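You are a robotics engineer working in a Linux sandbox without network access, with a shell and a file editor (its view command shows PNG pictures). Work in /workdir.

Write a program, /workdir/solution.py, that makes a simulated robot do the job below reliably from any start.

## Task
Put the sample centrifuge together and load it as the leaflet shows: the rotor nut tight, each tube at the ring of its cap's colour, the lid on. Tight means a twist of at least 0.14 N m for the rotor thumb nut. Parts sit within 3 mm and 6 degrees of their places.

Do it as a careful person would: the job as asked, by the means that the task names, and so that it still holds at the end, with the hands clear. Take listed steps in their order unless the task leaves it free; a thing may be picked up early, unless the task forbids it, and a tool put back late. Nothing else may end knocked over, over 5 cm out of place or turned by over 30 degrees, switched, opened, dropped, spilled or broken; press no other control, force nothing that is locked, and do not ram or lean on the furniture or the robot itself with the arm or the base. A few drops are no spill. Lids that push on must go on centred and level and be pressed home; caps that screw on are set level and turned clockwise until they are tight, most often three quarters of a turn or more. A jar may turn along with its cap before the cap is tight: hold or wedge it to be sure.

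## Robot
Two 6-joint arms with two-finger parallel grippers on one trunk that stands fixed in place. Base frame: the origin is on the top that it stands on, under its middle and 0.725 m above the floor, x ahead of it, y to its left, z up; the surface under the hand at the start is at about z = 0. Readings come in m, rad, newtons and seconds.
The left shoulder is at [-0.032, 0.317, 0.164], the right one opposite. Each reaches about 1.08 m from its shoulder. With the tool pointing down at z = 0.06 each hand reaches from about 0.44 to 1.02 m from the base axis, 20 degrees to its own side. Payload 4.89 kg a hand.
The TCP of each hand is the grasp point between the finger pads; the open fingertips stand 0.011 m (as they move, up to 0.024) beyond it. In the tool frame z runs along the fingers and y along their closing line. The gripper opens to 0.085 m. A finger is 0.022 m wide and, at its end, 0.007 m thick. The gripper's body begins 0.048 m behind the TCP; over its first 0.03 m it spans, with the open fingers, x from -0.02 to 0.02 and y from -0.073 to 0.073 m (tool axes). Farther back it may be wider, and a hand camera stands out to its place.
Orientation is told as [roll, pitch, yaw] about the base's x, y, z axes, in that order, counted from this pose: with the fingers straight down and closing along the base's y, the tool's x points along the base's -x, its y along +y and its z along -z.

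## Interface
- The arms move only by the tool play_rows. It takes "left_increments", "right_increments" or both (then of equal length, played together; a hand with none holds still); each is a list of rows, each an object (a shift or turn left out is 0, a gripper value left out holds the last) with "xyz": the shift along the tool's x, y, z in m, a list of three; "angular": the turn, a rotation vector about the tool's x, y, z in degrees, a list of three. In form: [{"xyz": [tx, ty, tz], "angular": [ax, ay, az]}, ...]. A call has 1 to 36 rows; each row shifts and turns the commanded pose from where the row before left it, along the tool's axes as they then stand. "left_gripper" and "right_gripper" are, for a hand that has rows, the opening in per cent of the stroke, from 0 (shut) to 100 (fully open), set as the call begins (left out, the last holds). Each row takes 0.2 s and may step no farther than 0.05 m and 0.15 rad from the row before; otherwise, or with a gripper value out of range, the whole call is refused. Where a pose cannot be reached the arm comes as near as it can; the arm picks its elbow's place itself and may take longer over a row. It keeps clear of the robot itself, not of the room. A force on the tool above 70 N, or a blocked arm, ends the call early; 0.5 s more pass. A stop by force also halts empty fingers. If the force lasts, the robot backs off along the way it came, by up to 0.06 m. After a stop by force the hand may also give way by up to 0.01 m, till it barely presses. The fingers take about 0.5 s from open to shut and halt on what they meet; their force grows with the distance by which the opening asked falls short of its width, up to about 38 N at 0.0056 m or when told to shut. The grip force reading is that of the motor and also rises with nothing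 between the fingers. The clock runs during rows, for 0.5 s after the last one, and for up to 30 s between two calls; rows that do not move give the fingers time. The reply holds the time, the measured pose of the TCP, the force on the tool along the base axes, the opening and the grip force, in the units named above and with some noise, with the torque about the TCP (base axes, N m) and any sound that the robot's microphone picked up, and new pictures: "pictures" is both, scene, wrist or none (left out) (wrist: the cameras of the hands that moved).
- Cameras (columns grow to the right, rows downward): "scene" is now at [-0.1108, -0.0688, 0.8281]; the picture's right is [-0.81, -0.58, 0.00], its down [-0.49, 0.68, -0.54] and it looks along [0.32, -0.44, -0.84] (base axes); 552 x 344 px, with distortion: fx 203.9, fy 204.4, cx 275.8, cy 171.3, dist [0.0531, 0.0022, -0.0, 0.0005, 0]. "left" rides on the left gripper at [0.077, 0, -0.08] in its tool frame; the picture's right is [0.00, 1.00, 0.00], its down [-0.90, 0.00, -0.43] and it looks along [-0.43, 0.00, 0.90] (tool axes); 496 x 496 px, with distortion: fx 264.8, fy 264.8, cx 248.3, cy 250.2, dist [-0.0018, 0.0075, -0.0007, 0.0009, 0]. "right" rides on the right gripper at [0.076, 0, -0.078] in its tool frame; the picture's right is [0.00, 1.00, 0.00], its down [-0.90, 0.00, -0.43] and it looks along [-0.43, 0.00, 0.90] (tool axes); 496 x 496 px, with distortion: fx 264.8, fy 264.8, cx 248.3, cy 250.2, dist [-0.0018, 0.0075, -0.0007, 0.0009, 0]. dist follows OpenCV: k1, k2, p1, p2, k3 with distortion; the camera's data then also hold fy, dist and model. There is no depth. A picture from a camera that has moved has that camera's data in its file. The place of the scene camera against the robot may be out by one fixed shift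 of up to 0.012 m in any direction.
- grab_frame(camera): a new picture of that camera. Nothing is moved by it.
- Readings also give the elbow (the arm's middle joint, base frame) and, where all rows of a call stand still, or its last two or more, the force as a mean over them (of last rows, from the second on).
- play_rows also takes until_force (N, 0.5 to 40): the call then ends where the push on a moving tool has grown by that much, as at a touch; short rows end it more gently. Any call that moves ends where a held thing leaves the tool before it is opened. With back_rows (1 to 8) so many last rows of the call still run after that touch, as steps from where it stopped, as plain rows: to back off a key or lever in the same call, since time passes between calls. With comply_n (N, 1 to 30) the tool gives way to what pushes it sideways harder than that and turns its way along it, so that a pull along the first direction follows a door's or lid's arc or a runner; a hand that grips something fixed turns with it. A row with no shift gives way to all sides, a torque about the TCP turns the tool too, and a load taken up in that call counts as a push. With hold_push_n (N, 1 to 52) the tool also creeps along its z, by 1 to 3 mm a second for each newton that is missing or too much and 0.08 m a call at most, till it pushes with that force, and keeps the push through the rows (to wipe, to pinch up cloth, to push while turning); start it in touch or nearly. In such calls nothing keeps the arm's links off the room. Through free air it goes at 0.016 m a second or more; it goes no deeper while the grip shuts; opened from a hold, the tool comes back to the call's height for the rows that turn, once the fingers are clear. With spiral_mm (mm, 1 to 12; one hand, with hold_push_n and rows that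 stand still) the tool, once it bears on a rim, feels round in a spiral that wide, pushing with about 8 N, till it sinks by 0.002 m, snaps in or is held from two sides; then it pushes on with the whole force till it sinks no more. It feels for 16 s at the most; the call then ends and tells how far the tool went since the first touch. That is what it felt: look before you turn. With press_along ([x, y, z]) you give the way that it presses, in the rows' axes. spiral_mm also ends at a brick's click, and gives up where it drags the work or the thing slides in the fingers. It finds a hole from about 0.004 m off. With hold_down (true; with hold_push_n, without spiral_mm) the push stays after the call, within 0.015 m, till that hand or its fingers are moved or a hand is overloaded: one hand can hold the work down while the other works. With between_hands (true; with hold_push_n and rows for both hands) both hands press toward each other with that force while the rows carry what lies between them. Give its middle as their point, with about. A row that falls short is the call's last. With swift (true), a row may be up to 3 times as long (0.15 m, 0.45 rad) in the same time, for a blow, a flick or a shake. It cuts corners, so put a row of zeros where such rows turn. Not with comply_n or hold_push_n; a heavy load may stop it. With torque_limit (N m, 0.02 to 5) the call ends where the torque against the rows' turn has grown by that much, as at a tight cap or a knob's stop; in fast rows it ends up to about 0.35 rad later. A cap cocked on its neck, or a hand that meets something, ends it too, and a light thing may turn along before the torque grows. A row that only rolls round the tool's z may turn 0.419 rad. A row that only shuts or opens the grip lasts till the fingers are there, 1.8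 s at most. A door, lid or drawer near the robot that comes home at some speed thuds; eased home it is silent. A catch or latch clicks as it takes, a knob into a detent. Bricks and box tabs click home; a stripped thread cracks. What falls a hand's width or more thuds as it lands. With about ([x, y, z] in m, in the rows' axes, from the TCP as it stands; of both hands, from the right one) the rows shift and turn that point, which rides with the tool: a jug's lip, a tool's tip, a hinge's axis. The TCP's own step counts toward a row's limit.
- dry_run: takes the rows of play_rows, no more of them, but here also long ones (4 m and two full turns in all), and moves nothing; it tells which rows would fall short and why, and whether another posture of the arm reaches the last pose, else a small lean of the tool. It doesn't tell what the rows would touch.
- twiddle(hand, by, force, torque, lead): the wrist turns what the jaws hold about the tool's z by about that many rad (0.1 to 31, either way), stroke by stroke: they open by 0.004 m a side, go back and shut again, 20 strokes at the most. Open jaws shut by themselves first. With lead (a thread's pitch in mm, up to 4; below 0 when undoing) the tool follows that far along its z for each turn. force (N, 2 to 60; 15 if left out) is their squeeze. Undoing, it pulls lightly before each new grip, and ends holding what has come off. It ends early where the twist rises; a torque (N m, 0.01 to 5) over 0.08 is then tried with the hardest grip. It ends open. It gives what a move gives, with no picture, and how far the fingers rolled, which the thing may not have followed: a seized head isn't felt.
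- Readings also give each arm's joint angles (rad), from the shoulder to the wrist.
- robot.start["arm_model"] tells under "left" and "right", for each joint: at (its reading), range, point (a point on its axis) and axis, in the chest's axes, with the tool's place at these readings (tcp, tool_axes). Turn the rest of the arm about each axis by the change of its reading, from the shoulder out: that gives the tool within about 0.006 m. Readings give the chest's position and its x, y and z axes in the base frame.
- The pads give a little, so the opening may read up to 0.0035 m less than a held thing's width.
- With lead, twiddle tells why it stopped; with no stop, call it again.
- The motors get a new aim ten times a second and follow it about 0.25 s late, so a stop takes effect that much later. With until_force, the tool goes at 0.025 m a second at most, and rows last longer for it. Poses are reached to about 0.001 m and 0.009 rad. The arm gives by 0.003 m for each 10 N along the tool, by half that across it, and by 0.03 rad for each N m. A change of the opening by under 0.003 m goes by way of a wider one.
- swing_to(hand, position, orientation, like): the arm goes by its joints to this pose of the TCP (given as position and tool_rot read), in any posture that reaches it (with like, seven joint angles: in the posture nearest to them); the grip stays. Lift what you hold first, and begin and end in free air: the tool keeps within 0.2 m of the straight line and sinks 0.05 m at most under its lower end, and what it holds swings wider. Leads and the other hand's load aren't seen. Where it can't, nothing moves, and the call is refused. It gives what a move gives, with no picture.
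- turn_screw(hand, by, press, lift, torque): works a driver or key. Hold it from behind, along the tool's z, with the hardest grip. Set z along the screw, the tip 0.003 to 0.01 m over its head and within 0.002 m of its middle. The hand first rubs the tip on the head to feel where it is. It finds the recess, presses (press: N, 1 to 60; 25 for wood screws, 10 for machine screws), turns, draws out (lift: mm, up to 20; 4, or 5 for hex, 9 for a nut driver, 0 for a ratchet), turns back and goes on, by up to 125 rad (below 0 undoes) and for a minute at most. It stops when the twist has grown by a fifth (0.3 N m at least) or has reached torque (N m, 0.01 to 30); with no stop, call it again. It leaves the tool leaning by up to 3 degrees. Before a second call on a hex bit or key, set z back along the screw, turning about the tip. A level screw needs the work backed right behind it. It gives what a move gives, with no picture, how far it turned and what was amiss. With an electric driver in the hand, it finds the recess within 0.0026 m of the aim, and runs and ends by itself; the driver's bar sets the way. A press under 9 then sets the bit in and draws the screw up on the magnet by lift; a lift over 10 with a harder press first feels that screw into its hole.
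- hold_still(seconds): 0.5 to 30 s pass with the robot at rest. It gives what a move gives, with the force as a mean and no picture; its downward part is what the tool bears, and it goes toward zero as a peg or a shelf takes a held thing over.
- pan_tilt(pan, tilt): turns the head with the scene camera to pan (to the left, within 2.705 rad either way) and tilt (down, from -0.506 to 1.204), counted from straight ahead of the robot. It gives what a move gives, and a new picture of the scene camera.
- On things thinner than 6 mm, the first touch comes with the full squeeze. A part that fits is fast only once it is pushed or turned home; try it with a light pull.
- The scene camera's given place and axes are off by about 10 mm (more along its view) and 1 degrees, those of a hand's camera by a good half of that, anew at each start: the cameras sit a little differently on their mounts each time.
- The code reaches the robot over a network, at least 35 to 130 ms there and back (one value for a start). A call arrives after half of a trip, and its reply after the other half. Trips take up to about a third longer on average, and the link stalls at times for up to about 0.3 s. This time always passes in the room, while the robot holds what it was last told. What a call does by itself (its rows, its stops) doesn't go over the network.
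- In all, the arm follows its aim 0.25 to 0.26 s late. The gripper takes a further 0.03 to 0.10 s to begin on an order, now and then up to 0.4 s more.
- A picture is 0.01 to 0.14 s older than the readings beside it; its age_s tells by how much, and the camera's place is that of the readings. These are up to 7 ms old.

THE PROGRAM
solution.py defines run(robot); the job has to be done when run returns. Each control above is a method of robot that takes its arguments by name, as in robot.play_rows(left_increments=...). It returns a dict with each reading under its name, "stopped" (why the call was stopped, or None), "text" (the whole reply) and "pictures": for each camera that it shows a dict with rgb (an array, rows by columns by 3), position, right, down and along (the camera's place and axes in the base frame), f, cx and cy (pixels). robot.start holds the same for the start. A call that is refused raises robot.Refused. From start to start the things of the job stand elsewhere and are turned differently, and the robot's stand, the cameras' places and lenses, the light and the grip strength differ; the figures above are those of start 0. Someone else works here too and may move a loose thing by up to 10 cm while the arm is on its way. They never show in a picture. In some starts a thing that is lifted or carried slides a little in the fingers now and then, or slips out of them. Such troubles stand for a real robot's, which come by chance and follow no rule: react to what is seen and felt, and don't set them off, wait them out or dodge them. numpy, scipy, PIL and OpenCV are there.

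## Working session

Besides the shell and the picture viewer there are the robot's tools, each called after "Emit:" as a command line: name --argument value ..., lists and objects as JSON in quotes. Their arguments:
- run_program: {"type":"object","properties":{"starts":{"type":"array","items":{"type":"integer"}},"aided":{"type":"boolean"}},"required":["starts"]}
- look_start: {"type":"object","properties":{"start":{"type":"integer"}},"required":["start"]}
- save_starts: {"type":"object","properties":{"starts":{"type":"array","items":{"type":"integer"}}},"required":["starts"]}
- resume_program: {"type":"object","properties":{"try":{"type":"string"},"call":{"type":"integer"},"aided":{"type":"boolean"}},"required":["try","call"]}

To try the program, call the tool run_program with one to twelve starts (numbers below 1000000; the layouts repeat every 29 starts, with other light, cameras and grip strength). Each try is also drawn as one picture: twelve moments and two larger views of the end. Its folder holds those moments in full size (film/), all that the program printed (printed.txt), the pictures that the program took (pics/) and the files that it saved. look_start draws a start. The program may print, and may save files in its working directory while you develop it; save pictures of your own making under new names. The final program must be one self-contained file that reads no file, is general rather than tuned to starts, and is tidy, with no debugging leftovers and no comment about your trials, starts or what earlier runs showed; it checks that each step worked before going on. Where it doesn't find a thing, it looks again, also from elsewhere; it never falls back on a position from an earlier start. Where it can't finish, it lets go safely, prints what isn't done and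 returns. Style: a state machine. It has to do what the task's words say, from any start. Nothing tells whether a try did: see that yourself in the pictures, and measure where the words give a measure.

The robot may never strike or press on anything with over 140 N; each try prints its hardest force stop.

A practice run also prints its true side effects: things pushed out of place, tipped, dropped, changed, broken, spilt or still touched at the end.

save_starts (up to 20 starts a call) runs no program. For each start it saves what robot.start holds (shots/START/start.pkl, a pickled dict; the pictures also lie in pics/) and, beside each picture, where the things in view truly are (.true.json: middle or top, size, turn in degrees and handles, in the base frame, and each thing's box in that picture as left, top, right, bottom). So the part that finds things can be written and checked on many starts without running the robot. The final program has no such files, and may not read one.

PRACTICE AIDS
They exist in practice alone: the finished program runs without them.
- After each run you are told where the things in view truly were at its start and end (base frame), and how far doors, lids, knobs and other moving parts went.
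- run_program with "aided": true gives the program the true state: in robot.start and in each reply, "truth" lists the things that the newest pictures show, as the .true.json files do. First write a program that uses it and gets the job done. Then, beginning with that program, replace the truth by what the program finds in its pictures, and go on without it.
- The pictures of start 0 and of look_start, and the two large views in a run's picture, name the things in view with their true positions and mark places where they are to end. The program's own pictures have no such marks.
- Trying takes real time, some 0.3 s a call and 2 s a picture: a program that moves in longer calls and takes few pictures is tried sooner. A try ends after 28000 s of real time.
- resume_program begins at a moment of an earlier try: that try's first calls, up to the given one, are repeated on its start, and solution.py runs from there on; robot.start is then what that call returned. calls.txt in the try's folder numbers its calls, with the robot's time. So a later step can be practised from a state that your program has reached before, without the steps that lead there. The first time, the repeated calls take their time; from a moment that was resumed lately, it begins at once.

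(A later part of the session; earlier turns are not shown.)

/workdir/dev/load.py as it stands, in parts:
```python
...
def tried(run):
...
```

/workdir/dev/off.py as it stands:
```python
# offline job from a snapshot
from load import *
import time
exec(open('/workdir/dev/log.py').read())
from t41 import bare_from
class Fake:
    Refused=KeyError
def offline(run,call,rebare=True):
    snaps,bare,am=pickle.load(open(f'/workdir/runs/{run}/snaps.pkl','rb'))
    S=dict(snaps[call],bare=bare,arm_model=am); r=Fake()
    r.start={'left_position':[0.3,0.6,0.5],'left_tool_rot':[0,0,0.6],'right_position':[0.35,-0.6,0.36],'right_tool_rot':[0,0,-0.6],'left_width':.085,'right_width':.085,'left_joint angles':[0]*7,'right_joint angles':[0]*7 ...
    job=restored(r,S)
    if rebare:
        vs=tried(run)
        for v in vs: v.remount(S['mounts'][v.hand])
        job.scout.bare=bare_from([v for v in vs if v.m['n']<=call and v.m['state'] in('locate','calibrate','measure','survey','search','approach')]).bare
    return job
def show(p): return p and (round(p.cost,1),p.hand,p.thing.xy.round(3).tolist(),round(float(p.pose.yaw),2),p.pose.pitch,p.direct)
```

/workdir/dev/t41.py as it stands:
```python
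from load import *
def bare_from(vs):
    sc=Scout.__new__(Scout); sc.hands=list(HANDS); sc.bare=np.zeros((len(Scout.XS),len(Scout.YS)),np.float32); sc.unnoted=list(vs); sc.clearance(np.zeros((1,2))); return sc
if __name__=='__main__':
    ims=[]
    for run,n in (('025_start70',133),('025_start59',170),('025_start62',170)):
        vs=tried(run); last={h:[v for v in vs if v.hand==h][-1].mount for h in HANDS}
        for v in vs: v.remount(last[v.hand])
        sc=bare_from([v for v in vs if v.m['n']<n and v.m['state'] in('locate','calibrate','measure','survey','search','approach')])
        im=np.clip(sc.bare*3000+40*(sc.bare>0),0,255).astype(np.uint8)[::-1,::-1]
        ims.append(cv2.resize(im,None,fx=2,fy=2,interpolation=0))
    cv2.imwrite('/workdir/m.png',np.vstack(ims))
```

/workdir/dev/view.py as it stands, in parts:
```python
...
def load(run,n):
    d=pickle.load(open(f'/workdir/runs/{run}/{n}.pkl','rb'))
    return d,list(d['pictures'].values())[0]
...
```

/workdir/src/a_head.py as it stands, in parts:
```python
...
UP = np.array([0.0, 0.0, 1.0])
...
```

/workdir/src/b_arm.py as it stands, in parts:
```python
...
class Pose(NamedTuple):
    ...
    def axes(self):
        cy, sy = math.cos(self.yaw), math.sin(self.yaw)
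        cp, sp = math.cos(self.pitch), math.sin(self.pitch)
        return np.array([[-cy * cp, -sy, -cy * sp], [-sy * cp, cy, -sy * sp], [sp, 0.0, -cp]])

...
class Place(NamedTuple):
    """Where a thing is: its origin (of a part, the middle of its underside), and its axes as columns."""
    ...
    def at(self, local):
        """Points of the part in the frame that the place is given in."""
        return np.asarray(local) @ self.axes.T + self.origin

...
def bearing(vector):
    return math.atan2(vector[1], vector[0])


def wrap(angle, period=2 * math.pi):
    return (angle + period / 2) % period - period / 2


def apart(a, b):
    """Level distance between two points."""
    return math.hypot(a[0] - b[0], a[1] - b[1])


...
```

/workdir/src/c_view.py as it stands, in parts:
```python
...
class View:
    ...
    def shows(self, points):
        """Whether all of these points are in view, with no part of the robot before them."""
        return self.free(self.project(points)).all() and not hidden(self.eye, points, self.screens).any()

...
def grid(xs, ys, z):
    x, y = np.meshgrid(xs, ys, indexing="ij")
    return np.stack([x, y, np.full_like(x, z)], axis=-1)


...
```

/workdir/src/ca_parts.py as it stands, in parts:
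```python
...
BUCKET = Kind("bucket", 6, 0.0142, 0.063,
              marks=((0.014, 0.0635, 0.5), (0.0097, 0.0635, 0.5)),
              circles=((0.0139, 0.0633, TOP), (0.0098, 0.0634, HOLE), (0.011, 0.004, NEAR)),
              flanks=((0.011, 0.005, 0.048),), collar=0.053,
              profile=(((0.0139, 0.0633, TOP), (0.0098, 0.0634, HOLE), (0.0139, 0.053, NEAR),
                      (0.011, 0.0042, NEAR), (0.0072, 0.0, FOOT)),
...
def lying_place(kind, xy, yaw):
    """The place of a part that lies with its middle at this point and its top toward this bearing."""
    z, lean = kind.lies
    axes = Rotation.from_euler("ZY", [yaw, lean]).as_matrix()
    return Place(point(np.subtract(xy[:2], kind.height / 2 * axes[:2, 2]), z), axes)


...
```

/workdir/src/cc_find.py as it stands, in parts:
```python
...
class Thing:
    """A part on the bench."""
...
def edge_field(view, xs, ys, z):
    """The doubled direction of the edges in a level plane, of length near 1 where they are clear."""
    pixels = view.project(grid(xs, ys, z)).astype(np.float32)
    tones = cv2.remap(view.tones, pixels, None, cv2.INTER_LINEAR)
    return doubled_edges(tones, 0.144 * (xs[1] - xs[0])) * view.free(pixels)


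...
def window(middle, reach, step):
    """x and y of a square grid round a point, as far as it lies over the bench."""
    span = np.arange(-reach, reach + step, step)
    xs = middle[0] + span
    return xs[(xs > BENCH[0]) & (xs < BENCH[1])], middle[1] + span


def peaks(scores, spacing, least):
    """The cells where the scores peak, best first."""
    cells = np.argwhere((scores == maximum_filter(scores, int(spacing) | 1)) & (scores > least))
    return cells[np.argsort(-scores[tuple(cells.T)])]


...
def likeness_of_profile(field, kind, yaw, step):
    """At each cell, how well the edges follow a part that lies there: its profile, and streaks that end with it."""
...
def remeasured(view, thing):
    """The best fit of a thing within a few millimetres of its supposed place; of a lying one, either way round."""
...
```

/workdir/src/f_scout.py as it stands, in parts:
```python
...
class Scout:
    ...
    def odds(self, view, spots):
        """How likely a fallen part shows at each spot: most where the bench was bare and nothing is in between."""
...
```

View /workdir/m.png

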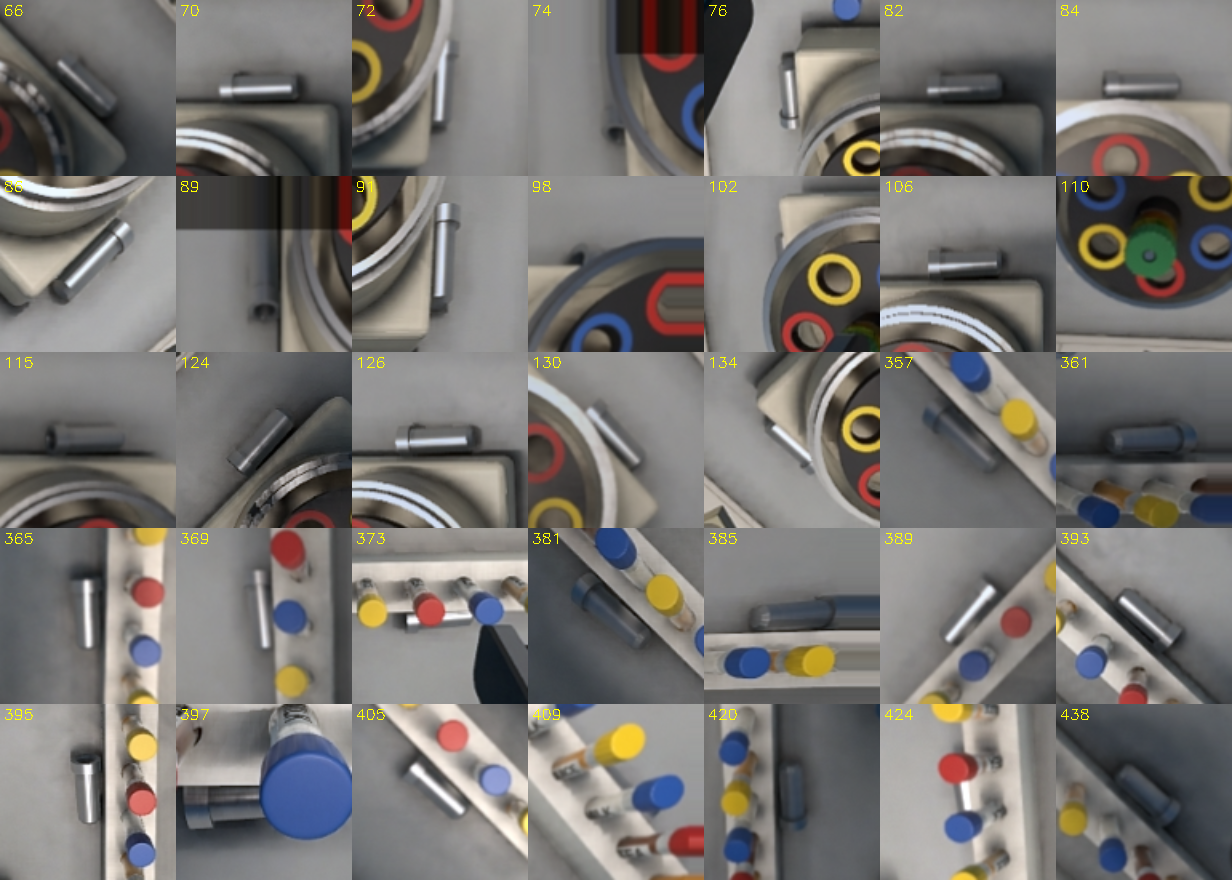

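```bash
cd /workdir/dev; cat > lyset.py <<'E'
from off import *
SETS=[('058_start244',62,60,240,(0.4395,-0.0683),1.61),('058_start244',355,350,640,(0.401,-0.301),-1.56),('055_start244',282,146,380,(0.4462,-0.0773),1.76),
      ('055_start244',147,146,200,(0.4276,-0.1571),1.09)]
for run in ('056_start244','057_start244','055_start243'):
    snaps=pickle.load(open(f'/workdir/runs/{run}/snaps.pkl','rb'))[0]; ks=sorted(snaps)
    for a,b in zip(ks,ks[1:]):
        if snaps[a]['state']=='search':
            for t in snaps[b]['things']:
                th=Thing(BUCKET,Place(*t[1]),1)
                if t[0]=='bucket' and th.lying and t[2]>0.85: SETS.append((run,a,a,b+1,tuple(th.xy),bearing(th.place.axes[:,2])))
def cases():
    cache={}
    for k,(run,snap,lo,hi,xy,yaw) in enumerate(SETS):
        if run not in cache: cache={run:tried(run)}
        job=offline(run,snap); true=lying_place(BUCKET,xy,yaw); c=true.at(0.0315*UP)
        for v in cache[run]:
            if lo<v.m['n']<hi and v.m['state']=='search' and v.shows(c[None]) and apart(v.eye,c)<0.33: yield k,job,v,true,c
E
cat > t86.py <<'E'
from lyset import *
out=[]
for k,job,view,true,c in cases():
    kind=BUCKET; step=0.0014
    xs, ys = window(view.eye, 0.33 + kind.height / 2, step)
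    field = edge_field(view, xs, ys, kind.radius)
    best, yaws = np.zeros((2, len(xs), len(ys)), np.float32)
    for yaw in np.radians(np.arange(0, 360, 7.5)):
        scores = likeness_of_profile(field, kind, yaw, step)
        best, yaws = np.maximum(best, scores), np.where(scores > best, yaw, yaws)
    cells=tuple(peaks(best,15,0.2).T); spots=grid(xs,ys,kind.radius)[cells]; o=job.scout.odds(view,spots); w=best[cells]*o
    order=np.argsort(-w); d=np.linalg.norm(spots[:,:2]-c[:2],axis=1); i=d.argmin()
    r=remeasured(view,Thing(kind,lying_place(kind,spots[i],yaws[cells][i]),1)); rt=remeasured(view,Thing(kind,true,1))
    i0,j0=np.searchsorted(xs,c[0]),np.searchsorted(ys,c[1])
    print(k,view.m['n'],'eye',np.round((view.eye-c)[:2],2),'at %.2f | d %.0f dyaw %.2f raw %.2f odds %.1f rank %d match %.2f err %.0f | true %.2f'%(best[i0-2:i0+3,j0-2:j0+3].max(),1000*d[i],wrap(yaws[cells][i]-bearing(true.axes[:,2]),math.pi),best[cells][i],o[i],list(order).index(i),r.match,1000*apart(r.place.at(0.0315*UP),c),rt.match))
E
python3 t86.py
```

```text
0 66 eye [0.02 0.01] at 0.39 | d 1 dyaw -0.04 raw 0.39 odds 0.5 rank 91 match 0.72 err 1 | true 0.72
0 70 eye [ 0.04 -0.13] at 0.52 | d 6 dyaw -0.04 raw 0.54 odds 0.5 rank 23 match 0.56 err 0 | true 0.59
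0 72 eye [-0.12 -0.08] at 0.29 | d 14 dyaw -0.17 raw 0.35 odds 0.5 rank 87 match 0.45 err 12 | true 0.44
0 74 eye [-0.12  0.21] at 0.35 | d 12 dyaw -0.04 raw 0.39 odds 0.0 rank 154 match 0.46 err 6 | true 0.47
0 76 eye [-0.12 -0.28] at 0.52 | d 9 dyaw -0.43 raw 0.58 odds 0.0 rank 180 match 0.34 err 10 | true 0.68
0 82 eye [ 0.03 -0.03] at 0.48 | d 2 dyaw -0.04 raw 0.48 odds 0.5 rank 45 match 0.64 err 0 | true 0.67
0 84 eye [-0.06  0.07] at 0.54 | d 3 dyaw -0.04 raw 0.54 odds 0.5 rank 11 match 0.77 err 0 | true 0.77
0 86 eye [-0.06 -0.19] at 0.64 | d 2 dyaw -0.04 raw 0.64 odds 0.5 rank 0 match 0.77 err 0 | true 0.78
0 89 eye [-0.02  0.21] at 0.58 | d 7 dyaw -0.17 raw 0.62 odds 0.5 rank 2 match 0.63 err 7 | true 0.62
0 91 eye [-0.12 -0.18] at 0.45 | d 8 dyaw -0.04 raw 0.48 odds 0.5 rank 28 match 0.58 err 1 | true 0.62
0 98 eye [-0.17  0.27] at 0.26 | d 6 dyaw -0.43 raw 0.31 odds 0.0 rank 133 match 0.34 err 4 | true 0.41
0 102 eye [-0.22 -0.08] at 0.19 | d 33 dyaw 1.40 raw 0.56 odds 0.0 rank 190 match 0.41 err 32 | true 0.30
0 106 eye [ 0.03 -0.04] at 0.50 | d 5 dyaw -0.04 raw 0.50 odds 0.5 rank 33 match 0.73 err 0 | true 0.73
0 110 eye [-0.28  0.07] at 0.50 | d 20 dyaw -0.82 raw 0.56 odds 0.0 rank 161 match 0.37 err 13 | true 0.33
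0 115 eye [0.03 0.17] at 0.54 | d 6 dyaw -0.04 raw 0.58 odds 0.5 rank 7 match 0.58 err 0 | true 0.56
0 124 eye [0.02 0.03] at 0.31 | d 7 dyaw -0.04 raw 0.33 odds 0.5 rank 128 match 0.71 err 1 | true 0.69
0 126 eye [ 0.03 -0.13] at 0.54 | d 7 dyaw -0.17 raw 0.59 odds 0.5 rank 13 match 0.47 err 5 | true 0.69
0 130 eye [-0.08  0.01] at 0.42 | d 4 dyaw -0.30 raw 0.42 odds 0.5 rank 53 match 0.51 err 3 | true 0.60
0 134 eye [-0.16 -0.17] at 0.44 | d 5 dyaw 0.35 raw 0.44 odds 0.5 rank 33 match 0.36 err 3 | true 0.54
0 138 eye [-0.26 -0.07] at 0.45 | d 18 dyaw -0.43 raw 0.52 odds 0.0 rank 187 match 0.35 err 28 | true 0.33
0 150 eye [0.02 0.  ] at 0.43 | d 6 dyaw -0.04 raw 0.43 odds 0.5 rank 59 match 0.67 err 0 | true 0.68
0 154 eye [-0.06 -0.13] at 0.50 | d 17 dyaw 0.48 raw 0.52 odds 0.0 rank 185 match 0.42 err 18 | true 0.63
0 158 eye [-0.18 -0.03] at 0.20 | d 29 dyaw -0.96 raw 0.56 odds 0.0 rank 163 match 0.45 err 28 | true 0.35
0 162 eye [ 0.04 -0.23] at 0.61 | d 11 dyaw -0.30 raw 0.65 odds 0.5 rank 3 match 0.41 err 4 | true 0.67
0 164 eye [-0.17 -0.23] at 0.29 | d 9 dyaw 0.62 raw 0.38 odds 0.5 rank 82 match 0.57 err 9 | true 0.60
0 175 eye [-0.12 -0.29] at 0.44 | d 15 dyaw -0.43 raw 0.55 odds 0.0 rank 215 match 0.36 err 12 | true 0.56
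0 179 eye [-0.22 -0.09] at 0.16 | d 43 dyaw 1.01 raw 0.71 odds 0.0 rank 204 match 0.46 err 39 | true 0.33
0 184 eye [0.03 0.07] at 0.56 | d 2 dyaw -0.04 raw 0.56 odds 0.5 rank 10 match 0.74 err 1 | true 0.72
0 198 eye [-0.06  0.01] at 0.56 | d 3 dyaw -0.04 raw 0.56 odds 0.5 rank 13 match 0.62 err 0 | true 0.60
0 205 eye [-0.02  0.01] at 0.52 | d 4 dyaw -0.04 raw 0.52 odds 0.5 rank 19 match 0.55 err 2 | true 0.64
0 209 eye [0.03 0.17] at 0.45 | d 7 dyaw -0.04 raw 0.48 odds 0.5 rank 22 match 0.60 err 2 | true 0.74
0 212 eye [-0.08 -0.19] at 0.55 | d 2 dyaw -0.04 raw 0.55 odds 0.5 rank 10 match 0.66 err 0 | true 0.66
0 214 eye [-0.12  0.11] at 0.21 | d 7 dyaw -0.17 raw 0.23 odds 0.0 rank 146 match 0.40 err 3 | true 0.43
0 216 eye [-0.16 -0.07] at 0.19 | d 16 dyaw 0.48 raw 0.22 odds 0.0 rank 227 match 0.31 err 11 | true 0.39
0 227 eye [-0.02  0.02] at 0.77 | d 2 dyaw -0.04 raw 0.77 odds 0.5 rank 0 match 0.74 err 1 | true 0.74
0 229 eye [-0.07 -0.13] at 0.54 | d 2 dyaw -0.04 raw 0.54 odds 0.5 rank 10 match 0.81 err 1 | true 0.82
0 233 eye [-0.12  0.12] at 0.25 | d 39 dyaw 0.75 raw 0.46 odds 0.0 rank 124 match 0.40 err 43 | true 0.44
0 235 eye [-0.02  0.21] at 0.49 | d 4 dyaw -0.04 raw 0.50 odds 0.5 rank 6 match 0.76 err 0 | true 0.74
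0 237 eye [-0.17 -0.02] at 0.19 | d 13 dyaw 0.48 raw 0.22 odds 0.0 rank 181 match 0.35 err 2 | true 0.42
1 357 eye [-0.02  0.16] at 0.31 | d 7 dyaw -0.01 raw 0.34 odds 1.0 rank 57 match 0.67 err 1 | true 0.66
1 361 eye [0.07 0.3 ] at 0.52 | d 0 dyaw -0.01 raw 0.52 odds 1.0 rank 3 match 0.74 err 0 | true 0.76
1 365 eye [ 0.02 -0.06] at 0.80 | d 2 dyaw -0.01 raw 0.80 odds 1.0 rank 0 match 0.72 err 2 | true 0.73
1 369 eye [-0.08  0.05] at 0.35 | d 2 dyaw 0.38 raw 0.35 odds 1.0 rank 38 match 0.40 err 4 | true 0.54
1 373 eye [-0.14 -0.09] at 0.48 | d 2 dyaw 0.12 raw 0.48 odds 0.5 rank 100 match 0.58 err 0 | true 0.60
1 381 eye [-0.02  0.17] at 0.38 | d 3 dyaw -0.01 raw 0.38 odds 1.0 rank 31 match 0.77 err 1 | true 0.75
1 385 eye [-0.03  0.3 ] at 0.59 | d 1 dyaw -0.01 raw 0.59 odds 1.0 rank 3 match 0.70 err 1 | true 0.71
1 389 eye [-0.05 -0.04] at 0.59 | d 2 dyaw -0.01 raw 0.59 odds 1.0 rank 2 match 0.71 err 0 | true 0.71
1 393 eye [0.06 0.04] at 0.76 | d 3 dyaw -0.01 raw 0.76 odds 1.0 rank 0 match 0.74 err 0 | true 0.76
1 395 eye [ 0.01 -0.15] at 0.76 | d 3 dyaw -0.01 raw 0.76 odds 1.0 rank 0 match 0.65 err 1 | true 0.64
1 405 eye [-0.02 -0.04] at 0.84 | d 1 dyaw -0.01 raw 0.84 odds 1.0 rank 0 match 0.71 err 1 | true 0.69
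1 409 eye [-0.24  0.14] at 0.37 | d 4 dyaw -0.27 raw 0.38 odds 0.5 rank 144 match 0.41 err 13 | true 0.48
1 420 eye [0.02 0.25] at 0.45 | d 2 dyaw -0.01 raw 0.45 odds 1.0 rank 17 match 0.71 err 0 | true 0.70
1 424 eye [-0.18 -0.06] at 0.49 | d 8 dyaw 0.12 raw 0.52 odds 1.0 rank 4 match 0.36 err 12 | true 0.43
1 438 eye [0.06 0.14] at 0.72 | d 2 dyaw -0.01 raw 0.72 odds 1.0 rank 0 match 0.69 err 1 | true 0.69
1 445 eye [-0.02  0.06] at 0.41 | d 6 dyaw -0.01 raw 0.49 odds 1.0 rank 9 match 0.38 err 9 | true 0.46
1 449 eye [-0.03  0.2 ] at 0.33 | d 18 dyaw -0.40 raw 0.49 odds 0.5 rank 119 match 0.40 err 22 | true 0.62
1 455 eye [-0.03 -0.1 ] at 0.81 | d 2 dyaw -0.01 raw 0.81 odds 1.0 rank 1 match 0.64 err 0 | true 0.64
1 458 eye [0.07 0.3 ] at 0.49 | d 1 dyaw -0.01 raw 0.49 odds 1.0 rank 6 match 0.72 err 0 | true 0.72
1 466 eye [-0.02  0.07] at 0.50 | d 7 dyaw -0.01 raw 0.53 odds 1.0 rank 2 match 0.44 err 13 | true 0.68
1 468 eye [-0.03  0.2 ] at 0.41 | d 3 dyaw -0.01 raw 0.41 odds 1.0 rank 28 match 0.71 err 1 | true 0.71
1 474 eye [ 0.06 -0.07] at 0.77 | d 5 dyaw -0.01 raw 0.80 odds 1.0 rank 0 match 0.71 err 1 | true 0.72
1 476 eye [-0.04  0.1 ] at 0.61 | d 3 dyaw -0.01 raw 0.61 odds 1.0 rank 0 match 0.64 err 1 | true 0.65
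1 487 eye [-0.09  0.05] at 0.38 | d 8 dyaw -0.40 raw 0.44 odds 0.5 rank 126 match 0.42 err 10 | true 0.55
1 495 eye [-0.23  0.  ] at 0.28 | d 10 dyaw 0.51 raw 0.25 odds 1.0 rank 94 match 0.54 err 10 | true 0.58
1 503 eye [-0.04  0.06] at 0.38 | d 11 dyaw -0.40 raw 0.47 odds 1.0 rank 5 match 0.41 err 8 | true 0.74
1 505 eye [0.06 0.16] at 0.61 | d 8 dyaw -0.01 raw 0.61 odds 1.0 rank 2 match 0.80 err 0 | true 0.78
1 507 eye [ 0.01 -0.05] at 0.82 | d 0 dyaw -0.01 raw 0.82 odds 1.0 rank 0 match 0.88 err 1 | true 0.87
1 511 eye [-0.15 -0.04] at 0.43 | d 6 dyaw 0.25 raw 0.48 odds 1.0 rank 8 match 0.46 err 6 | true 0.45
1 518 eye [0.02 0.05] at 0.58 | d 2 dyaw -0.01 raw 0.58 odds 1.0 rank 1 match 0.76 err 0 | true 0.76
1 522 eye [0.02 0.25] at 0.46 | d 0 dyaw -0.01 raw 0.46 odds 1.0 rank 17 match 0.85 err 1 | true 0.85
1 528 eye [-0.12  0.06] at 0.21 | d 16 dyaw 0.51 raw 0.30 odds 1.0 rank 71 match 0.38 err 13 | true 0.47
1 532 eye [ 0.05 -0.04] at 0.66 | d 2 dyaw -0.01 raw 0.66 odds 1.0 rank 1 match 0.76 err 0 | true 0.79
1 534 eye [-0.14  0.06] at 0.30 | d 18 dyaw -0.40 raw 0.35 odds 1.0 rank 54 match 0.33 err 20 | true 0.46
1 542 eye [-0.03  0.  ] at 0.57 | d 0 dyaw -0.01 raw 0.57 odds 1.0 rank 3 match 0.64 err 1 | true 0.63
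1 554 eye [-0.12 -0.06] at 0.56 | d 1 dyaw 0.12 raw 0.56 odds 1.0 rank 8 match 0.59 err 10 | true 0.59
1 567 eye [0.02 0.05] at 0.54 | d 5 dyaw -0.01 raw 0.54 odds 1.0 rank 6 match 0.58 err 7 | true 0.81
1 571 eye [-0.05  0.16] at 0.28 | d 16 dyaw -0.53 raw 0.45 odds 1.0 rank 13 match 0.45 err 15 | true 0.75
1 574 eye [ 0.07 -0.1 ] at 0.80 | d 6 dyaw -0.01 raw 0.81 odds 1.0 rank 0 match 0.62 err 3 | true 0.58
1 577 eye [-0.05 -0.04] at 0.76 | d 1 dyaw -0.01 raw 0.76 odds 1.0 rank 0 match 0.86 err 0 | true 0.86
1 586 eye [0.06 0.06] at 0.49 | d 1 dyaw -0.01 raw 0.49 odds 1.0 rank 9 match 0.72 err 0 | true 0.76
1 588 eye [-0.08  0.15] at 0.38 | d 9 dyaw -0.40 raw 0.45 odds 1.0 rank 9 match 0.41 err 10 | true 0.70
1 590 eye [0.06 0.13] at 0.57 | d 7 dyaw -0.01 raw 0.63 odds 1.0 rank 1 match 0.62 err 1 | true 0.63
1 593 eye [-0.05 -0.14] at 0.75 | d 3 dyaw -0.01 raw 0.75 odds 1.0 rank 0 match 0.69 err 1 | true 0.68
1 605 eye [-0.12 -0.03] at 0.41 | d 8 dyaw 0.25 raw 0.49 odds 1.0 rank 7 match 0.56 err 15 | true 0.54
1 612 eye [-0.02  0.14] at 0.43 | d 7 dyaw -0.01 raw 0.48 odds 1.0 rank 11 match 0.35 err 9 | true 0.45
1 616 eye [-0.19 -0.05] at 0.47 | d 9 dyaw 0.12 raw 0.52 odds 1.0 rank 5 match 0.42 err 11 | true 0.39
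1 624 eye [-0.23 -0.  ] at 0.35 | d 16 dyaw -1.32 raw 0.49 odds 0.5 rank 116 match 0.42 err 16 | true 0.64
1 630 eye [-0.02  0.26] at 0.45 | d 2 dyaw 0.12 raw 0.45 odds 1.0 rank 9 match 0.60 err 1 | true 0.63
2 149 eye [-0.03 -0.08] at 0.44 | d 4 dyaw -0.19 raw 0.46 odds 1.0 rank 15 match 0.78 err 1 | true 0.74
2 153 eye [-0.07 -0.22] at 0.63 | d 4 dyaw -0.19 raw 0.63 odds 1.0 rank 3 match 0.59 err 1 | true 0.60
2 156 eye [-0.13  0.02] at 0.40 | d 9 dyaw 0.33 raw 0.45 odds 0.0 rank 159 match 0.39 err 8 | true 0.63
2 158 eye [-0.03  0.13] at 0.54 | d 2 dyaw -0.06 raw 0.54 odds 1.0 rank 2 match 0.68 err 1 | true 0.69
2 186 eye [-0.02 -0.07] at 0.54 | d 3 dyaw -0.19 raw 0.54 odds 1.0 rank 8 match 0.54 err 2 | true 0.65
2 190 eye [ 0.03 -0.22] at 0.53 | d 4 dyaw -0.19 raw 0.53 odds 1.0 rank 9 match 0.50 err 3 | true 0.68
2 192 eye [-0.12  0.03] at 0.28 | d 29 dyaw -1.50 raw 0.49 odds 0.0 rank 158 match 0.44 err 31 | true 0.47
2 196 eye [-0.09 -0.16] at 0.59 | d 2 dyaw -0.06 raw 0.59 odds 1.0 rank 1 match 0.65 err 1 | true 0.66
2 198 eye [-0.03  0.12] at 0.44 | d 7 dyaw -0.19 raw 0.47 odds 1.0 rank 7 match 0.64 err 0 | true 0.64
2 284 eye [ 0.03 -0.12] at 0.47 | d 7 dyaw -0.19 raw 0.50 odds 1.0 rank 11 match 0.47 err 3 | true 0.59
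2 288 eye [-0.09 -0.06] at 0.62 | d 4 dyaw -0.19 raw 0.62 odds 1.0 rank 0 match 0.55 err 4 | true 0.53
2 292 eye [-0.19 -0.16] at 0.61 | d 1 dyaw -0.06 raw 0.61 odds 1.0 rank 3 match 0.54 err 0 | true 0.55
2 296 eye [0.01 0.02] at 0.44 | d 4 dyaw -0.19 raw 0.44 odds 1.0 rank 13 match 0.45 err 4 | true 0.69
2 300 eye [-0.13 -0.27] at 0.52 | d 1 dyaw -0.06 raw 0.52 odds 1.0 rank 1 match 0.69 err 1 | true 0.70
2 307 eye [ 0.03 -0.13] at 0.47 | d 7 dyaw -0.19 raw 0.48 odds 1.0 rank 6 match 0.62 err 2 | true 0.63
2 311 eye [-0.12 -0.07] at 0.56 | d 3 dyaw -0.32 raw 0.56 odds 1.0 rank 4 match 0.49 err 2 | true 0.62
2 315 eye [-0.06 -0.18] at 0.50 | d 18 dyaw 0.47 raw 0.60 odds 1.0 rank 0 match 0.40 err 23 | true 0.72
2 319 eye [0.02 0.01] at 0.59 | d 3 dyaw -0.19 raw 0.59 odds 1.0 rank 1 match 0.67 err 0 | true 0.68
2 335 eye [-0.13 -0.28] at 0.61 | d 3 dyaw -0.19 raw 0.61 odds 1.0 rank 1 match 0.52 err 3 | true 0.53
2 339 eye [-0.12 -0.07] at 0.56 | d 13 dyaw 0.20 raw 0.57 odds 1.0 rank 1 match 0.42 err 15 | true 0.60
2 343 eye [-0.28  0.08] at 0.45 | d 7 dyaw 1.12 raw 0.58 odds 0.0 rank 143 match 0.30 err 7 | true 0.41
2 347 eye [ 0.03 -0.02] at 0.64 | d 3 dyaw -0.19 raw 0.64 odds 1.0 rank 1 match 0.55 err 2 | true 0.73
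2 363 eye [-0.02 -0.07] at 0.62 | d 4 dyaw -0.19 raw 0.62 odds 1.0 rank 0 match 0.82 err 0 | true 0.59
2 366 eye [-0.07  0.08] at 0.62 | d 5 dyaw -0.19 raw 0.62 odds 1.0 rank 0 match 0.74 err 1 | true 0.76
2 370 eye [-0.16 -0.06] at 0.41 | d 12 dyaw 0.33 raw 0.50 odds 1.0 rank 3 match 0.38 err 11 | true 0.39
2 374 eye [0.03 0.18] at 0.58 | d 4 dyaw 0.07 raw 0.62 odds 1.0 rank 1 match 0.64 err 1 | true 0.60
2 376 eye [-0.17  0.17] at 0.16 | d 29 dyaw 1.38 raw 0.60 odds 0.0 rank 137 match 0.28 err 23 | true 0.33
3 149 eye [-0.01  0.  ] at 0.68 | d 1 dyaw -0.04 raw 0.68 odds 1.0 rank 0 match 0.76 err 0 | true 0.76
3 153 eye [-0.05 -0.14] at 0.68 | d 2 dyaw 0.09 raw 0.68 odds 1.0 rank 1 match 0.66 err 1 | true 0.74
3 156 eye [-0.11  0.1 ] at 0.62 | d 4 dyaw -0.30 raw 0.62 odds 1.0 rank 2 match 0.50 err 2 | true 0.60
3 158 eye [-0.01  0.21] at 0.44 | d 5 dyaw -0.04 raw 0.53 odds 1.0 rank 4 match 0.62 err 0 | true 0.63
3 186 eye [-0.    0.01] at 0.62 | d 1 dyaw -0.04 raw 0.62 odds 1.0 rank 1 match 0.72 err 1 | true 0.73
3 190 eye [ 0.05 -0.14] at 0.74 | d 3 dyaw 0.09 raw 0.74 odds 1.0 rank 1 match 0.62 err 9 | true 0.58
3 192 eye [-0.11  0.11] at 0.58 | d 3 dyaw -0.30 raw 0.58 odds 1.0 rank 0 match 0.47 err 2 | true 0.56
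3 196 eye [-0.07 -0.08] at 0.57 | d 2 dyaw 0.09 raw 0.57 odds 1.0 rank 4 match 0.72 err 1 | true 0.72
3 198 eye [-0.01  0.2 ] at 0.56 | d 4 dyaw -0.04 raw 0.59 odds 1.0 rank 0 match 0.63 err 0 | true 0.63
4 71 eye [ 0.01 -0.13] at 0.69 | d 7 dyaw -0.09 raw 0.70 odds 1.0 rank 1 match 0.76 err 0 | true 0.76
4 73 eye [-0.09 -0.03] at 0.74 | d 2 dyaw 0.04 raw 0.74 odds 1.0 rank 0 match 0.77 err 0 | true 0.77
4 75 eye [0.02 0.07] at 0.55 | d 6 dyaw 0.04 raw 0.59 odds 1.0 rank 2 match 0.71 err 0 | true 0.71
5 141 eye [0.02 0.18] at 0.69 | d 3 dyaw 0.13 raw 0.69 odds 1.0 rank 2 match 0.76 err 2 | true 0.78
5 143 eye [ 0.02 -0.01] at 0.79 | d 2 dyaw -0.13 raw 0.79 odds 1.0 rank 0 match 0.67 err 4 | true 0.65
5 145 eye [-0.08  0.08] at 0.78 | d 4 dyaw -0.00 raw 0.81 odds 1.0 rank 1 match 0.68 err 2 | true 0.68
6 177 eye [-0.   -0.21] at 0.76 | d 6 dyaw 0.10 raw 0.80 odds 1.0 rank 1 match 0.54 err 3 | true 0.83
6 179 eye [-0.12  0.03] at 0.90 | d 3 dyaw -0.03 raw 0.90 odds 1.0 rank 0 match 0.81 err 1 | true 0.81
6 183 eye [-0.1  -0.11] at 0.91 | d 4 dyaw -0.03 raw 0.92 odds 1.0 rank 0 match 0.85 err 1 | true 0.85
7 22 eye [ 0.02 -0.03] at 0.62 | d 2 dyaw 0.02 raw 0.62 odds 0.5 rank 5 match 0.71 err 0 | true 0.71
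7 24 eye [-0.08  0.07] at 0.77 | d 2 dyaw 0.02 raw 0.77 odds 0.5 rank 0 match 0.84 err 0 | true 0.84
7 26 eye [-0.14 -0.07] at 0.70 | d 2 dyaw -0.11 raw 0.70 odds 0.5 rank 0 match 0.58 err 0 | true 0.59
8 100 eye [-0.01  0.09] at 0.54 | d 4 dyaw -0.14 raw 0.54 odds 1.0 rank 5 match 0.51 err 9 | true 0.51
8 102 eye [-0.11  0.19] at 0.64 | d 5 dyaw 0.12 raw 0.65 odds 1.0 rank 0 match 0.71 err 2 | true 0.72
8 106 eye [-0.01 -0.01] at 0.85 | d 1 dyaw -0.01 raw 0.85 odds 1.0 rank 0 match 0.76 err 2 | true 0.77
8 110 eye [-0.17 -0.06] at 1.04 | d 8 dyaw 0.12 raw 1.04 odds 0.8 rank 0 match 0.83 err 1 | true 0.83
9 125 eye [0.05 0.11] at 0.89 | d 1 dyaw 0.18 raw 0.89 odds 1.0 rank 0 match 0.71 err 1 | true 0.73
9 127 eye [-0.05  0.2 ] at 0.75 | d 3 dyaw 0.05 raw 0.75 odds 1.0 rank 0 match 0.64 err 1 | true 0.64
10 165 eye [-0.17 -0.11] at 0.92 | d 4 dyaw 0.02 raw 0.92 odds 1.0 rank 0 match 0.59 err 3 | true 0.58
10 169 eye [-0.17  0.1 ] at 0.91 | d 4 dyaw 0.02 raw 0.92 odds 1.0 rank 0 match 0.71 err 3 | true 0.71
11 225 eye [-0.01 -0.22] at 0.72 | d 4 dyaw 0.04 raw 0.72 odds 1.0 rank 1 match 0.83 err 2 | true 0.82
11 227 eye [-0.11 -0.12] at 0.82 | d 3 dyaw -0.09 raw 0.83 odds 1.0 rank 0 match 0.73 err 3 | true 0.82
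11 229 eye [-0.1   0.05] at 0.84 | d 4 dyaw 0.04 raw 0.84 odds 1.0 rank 0 match 0.84 err 2 | true 0.83
12 289 eye [-0.06  0.14] at 0.77 | d 3 dyaw 0.04 raw 0.77 odds 1.0 rank 0 match 0.87 err 0 | true 0.84
12 293 eye [-0.14  0.  ] at 0.83 | d 2 dyaw 0.04 raw 0.83 odds 1.0 rank 0 match 0.72 err 0 | true 0.69
13 122 eye [-0.01  0.14] at 1.02 | d 3 dyaw -0.10 raw 1.02 odds 1.0 rank 0 match 0.58 err 4 | true 0.60
13 124 eye [-0.13  0.05] at 0.50 | d 8 dyaw -0.24 raw 0.56 odds 1.0 rank 9 match 0.34 err 4 | true 0.49
13 126 eye [-0.02  0.29] at 1.08 | d 4 dyaw -0.10 raw 1.13 odds 1.0 rank 0 match 0.76 err 5 | true 0.75
13 128 eye [ 0.08 -0.01] at 0.87 | d 1 dyaw -0.37 raw 0.87 odds 1.0 rank 1 match 0.49 err 2 | true 0.72
14 186 eye [-0.07  0.14] at 0.93 | d 3 dyaw -0.10 raw 0.97 odds 0.5 rank 15 match 0.71 err 5 | true 0.69
```

```bash
cd /workdir; wc -l src/*.py; cat mk.sh; ls; ls dev | head -150 | tr '\n' ' '
```

```text
    27 src/a_head.py
   229 src/b_arm.py
   134 src/c_view.py
   148 src/ca_parts.py
   113 src/cb_fit.py
   336 src/cc_find.py
   386 src/d_room.py
   237 src/f_scout.py
   290 src/g_plan.py
   531 src/h_job.py
  2431 total
#!/bin/bash
cd /workdir; cat $(LC_ALL=C ls src/*.py) "$@" > solution.py
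dev
m.png
m2.png
mk.sh
montage.py
pics
runs
shots
solution.py
src
start0
cases_.py drop.py drop2.py e1.py e2.py e3.py e4.py e40.py e41.py e42.py e43.py e44.py e45.py e50.py e51.py e52.py ed.py ends.py fit0.py h.py inhand.pkl lib.py load.py log.py lyset.py m1.py m2.py m3.py m4.py m5.py m6.py m7.py m8.py m_left2.npy m_right2.npy mounts.pkl mounts2.pkl new.txt o0 o1 off.py old.txt p.py p1.py short.py show.py snap.py snap_.py src_022 src_032 src_043 src_049 src_054 t1.py t10.py t11.py t12.out t12.py t13.py t14.py t15.py t16.py t17.py t18.py t19.py t2.py t20.py t21.py t22.py t23.py t24.py t25.py t26.py t27.py t28.py t29.py t3.py t4.py t40.py t41.py t42.py t43.py t44.py t45.py t46.py t5.py t50.py t51.py t52.py t53.py t54.py t55.py t56.py t57.py t58.py t6.py t60.py t61.py t62.py t63.py t64.py t64_0.out t64_1.out t65.py t66.py t67.py t68.py t7.py t70.py t71.py t72.py t73.py t74.py t75.py t76.py t8.py t80.py t81.py t82.py t83.py t84.py t85.py t86.py t9.py table.py topple.py truth.py view.py x1.py x2.py z1.py z2.py z3.py 
```

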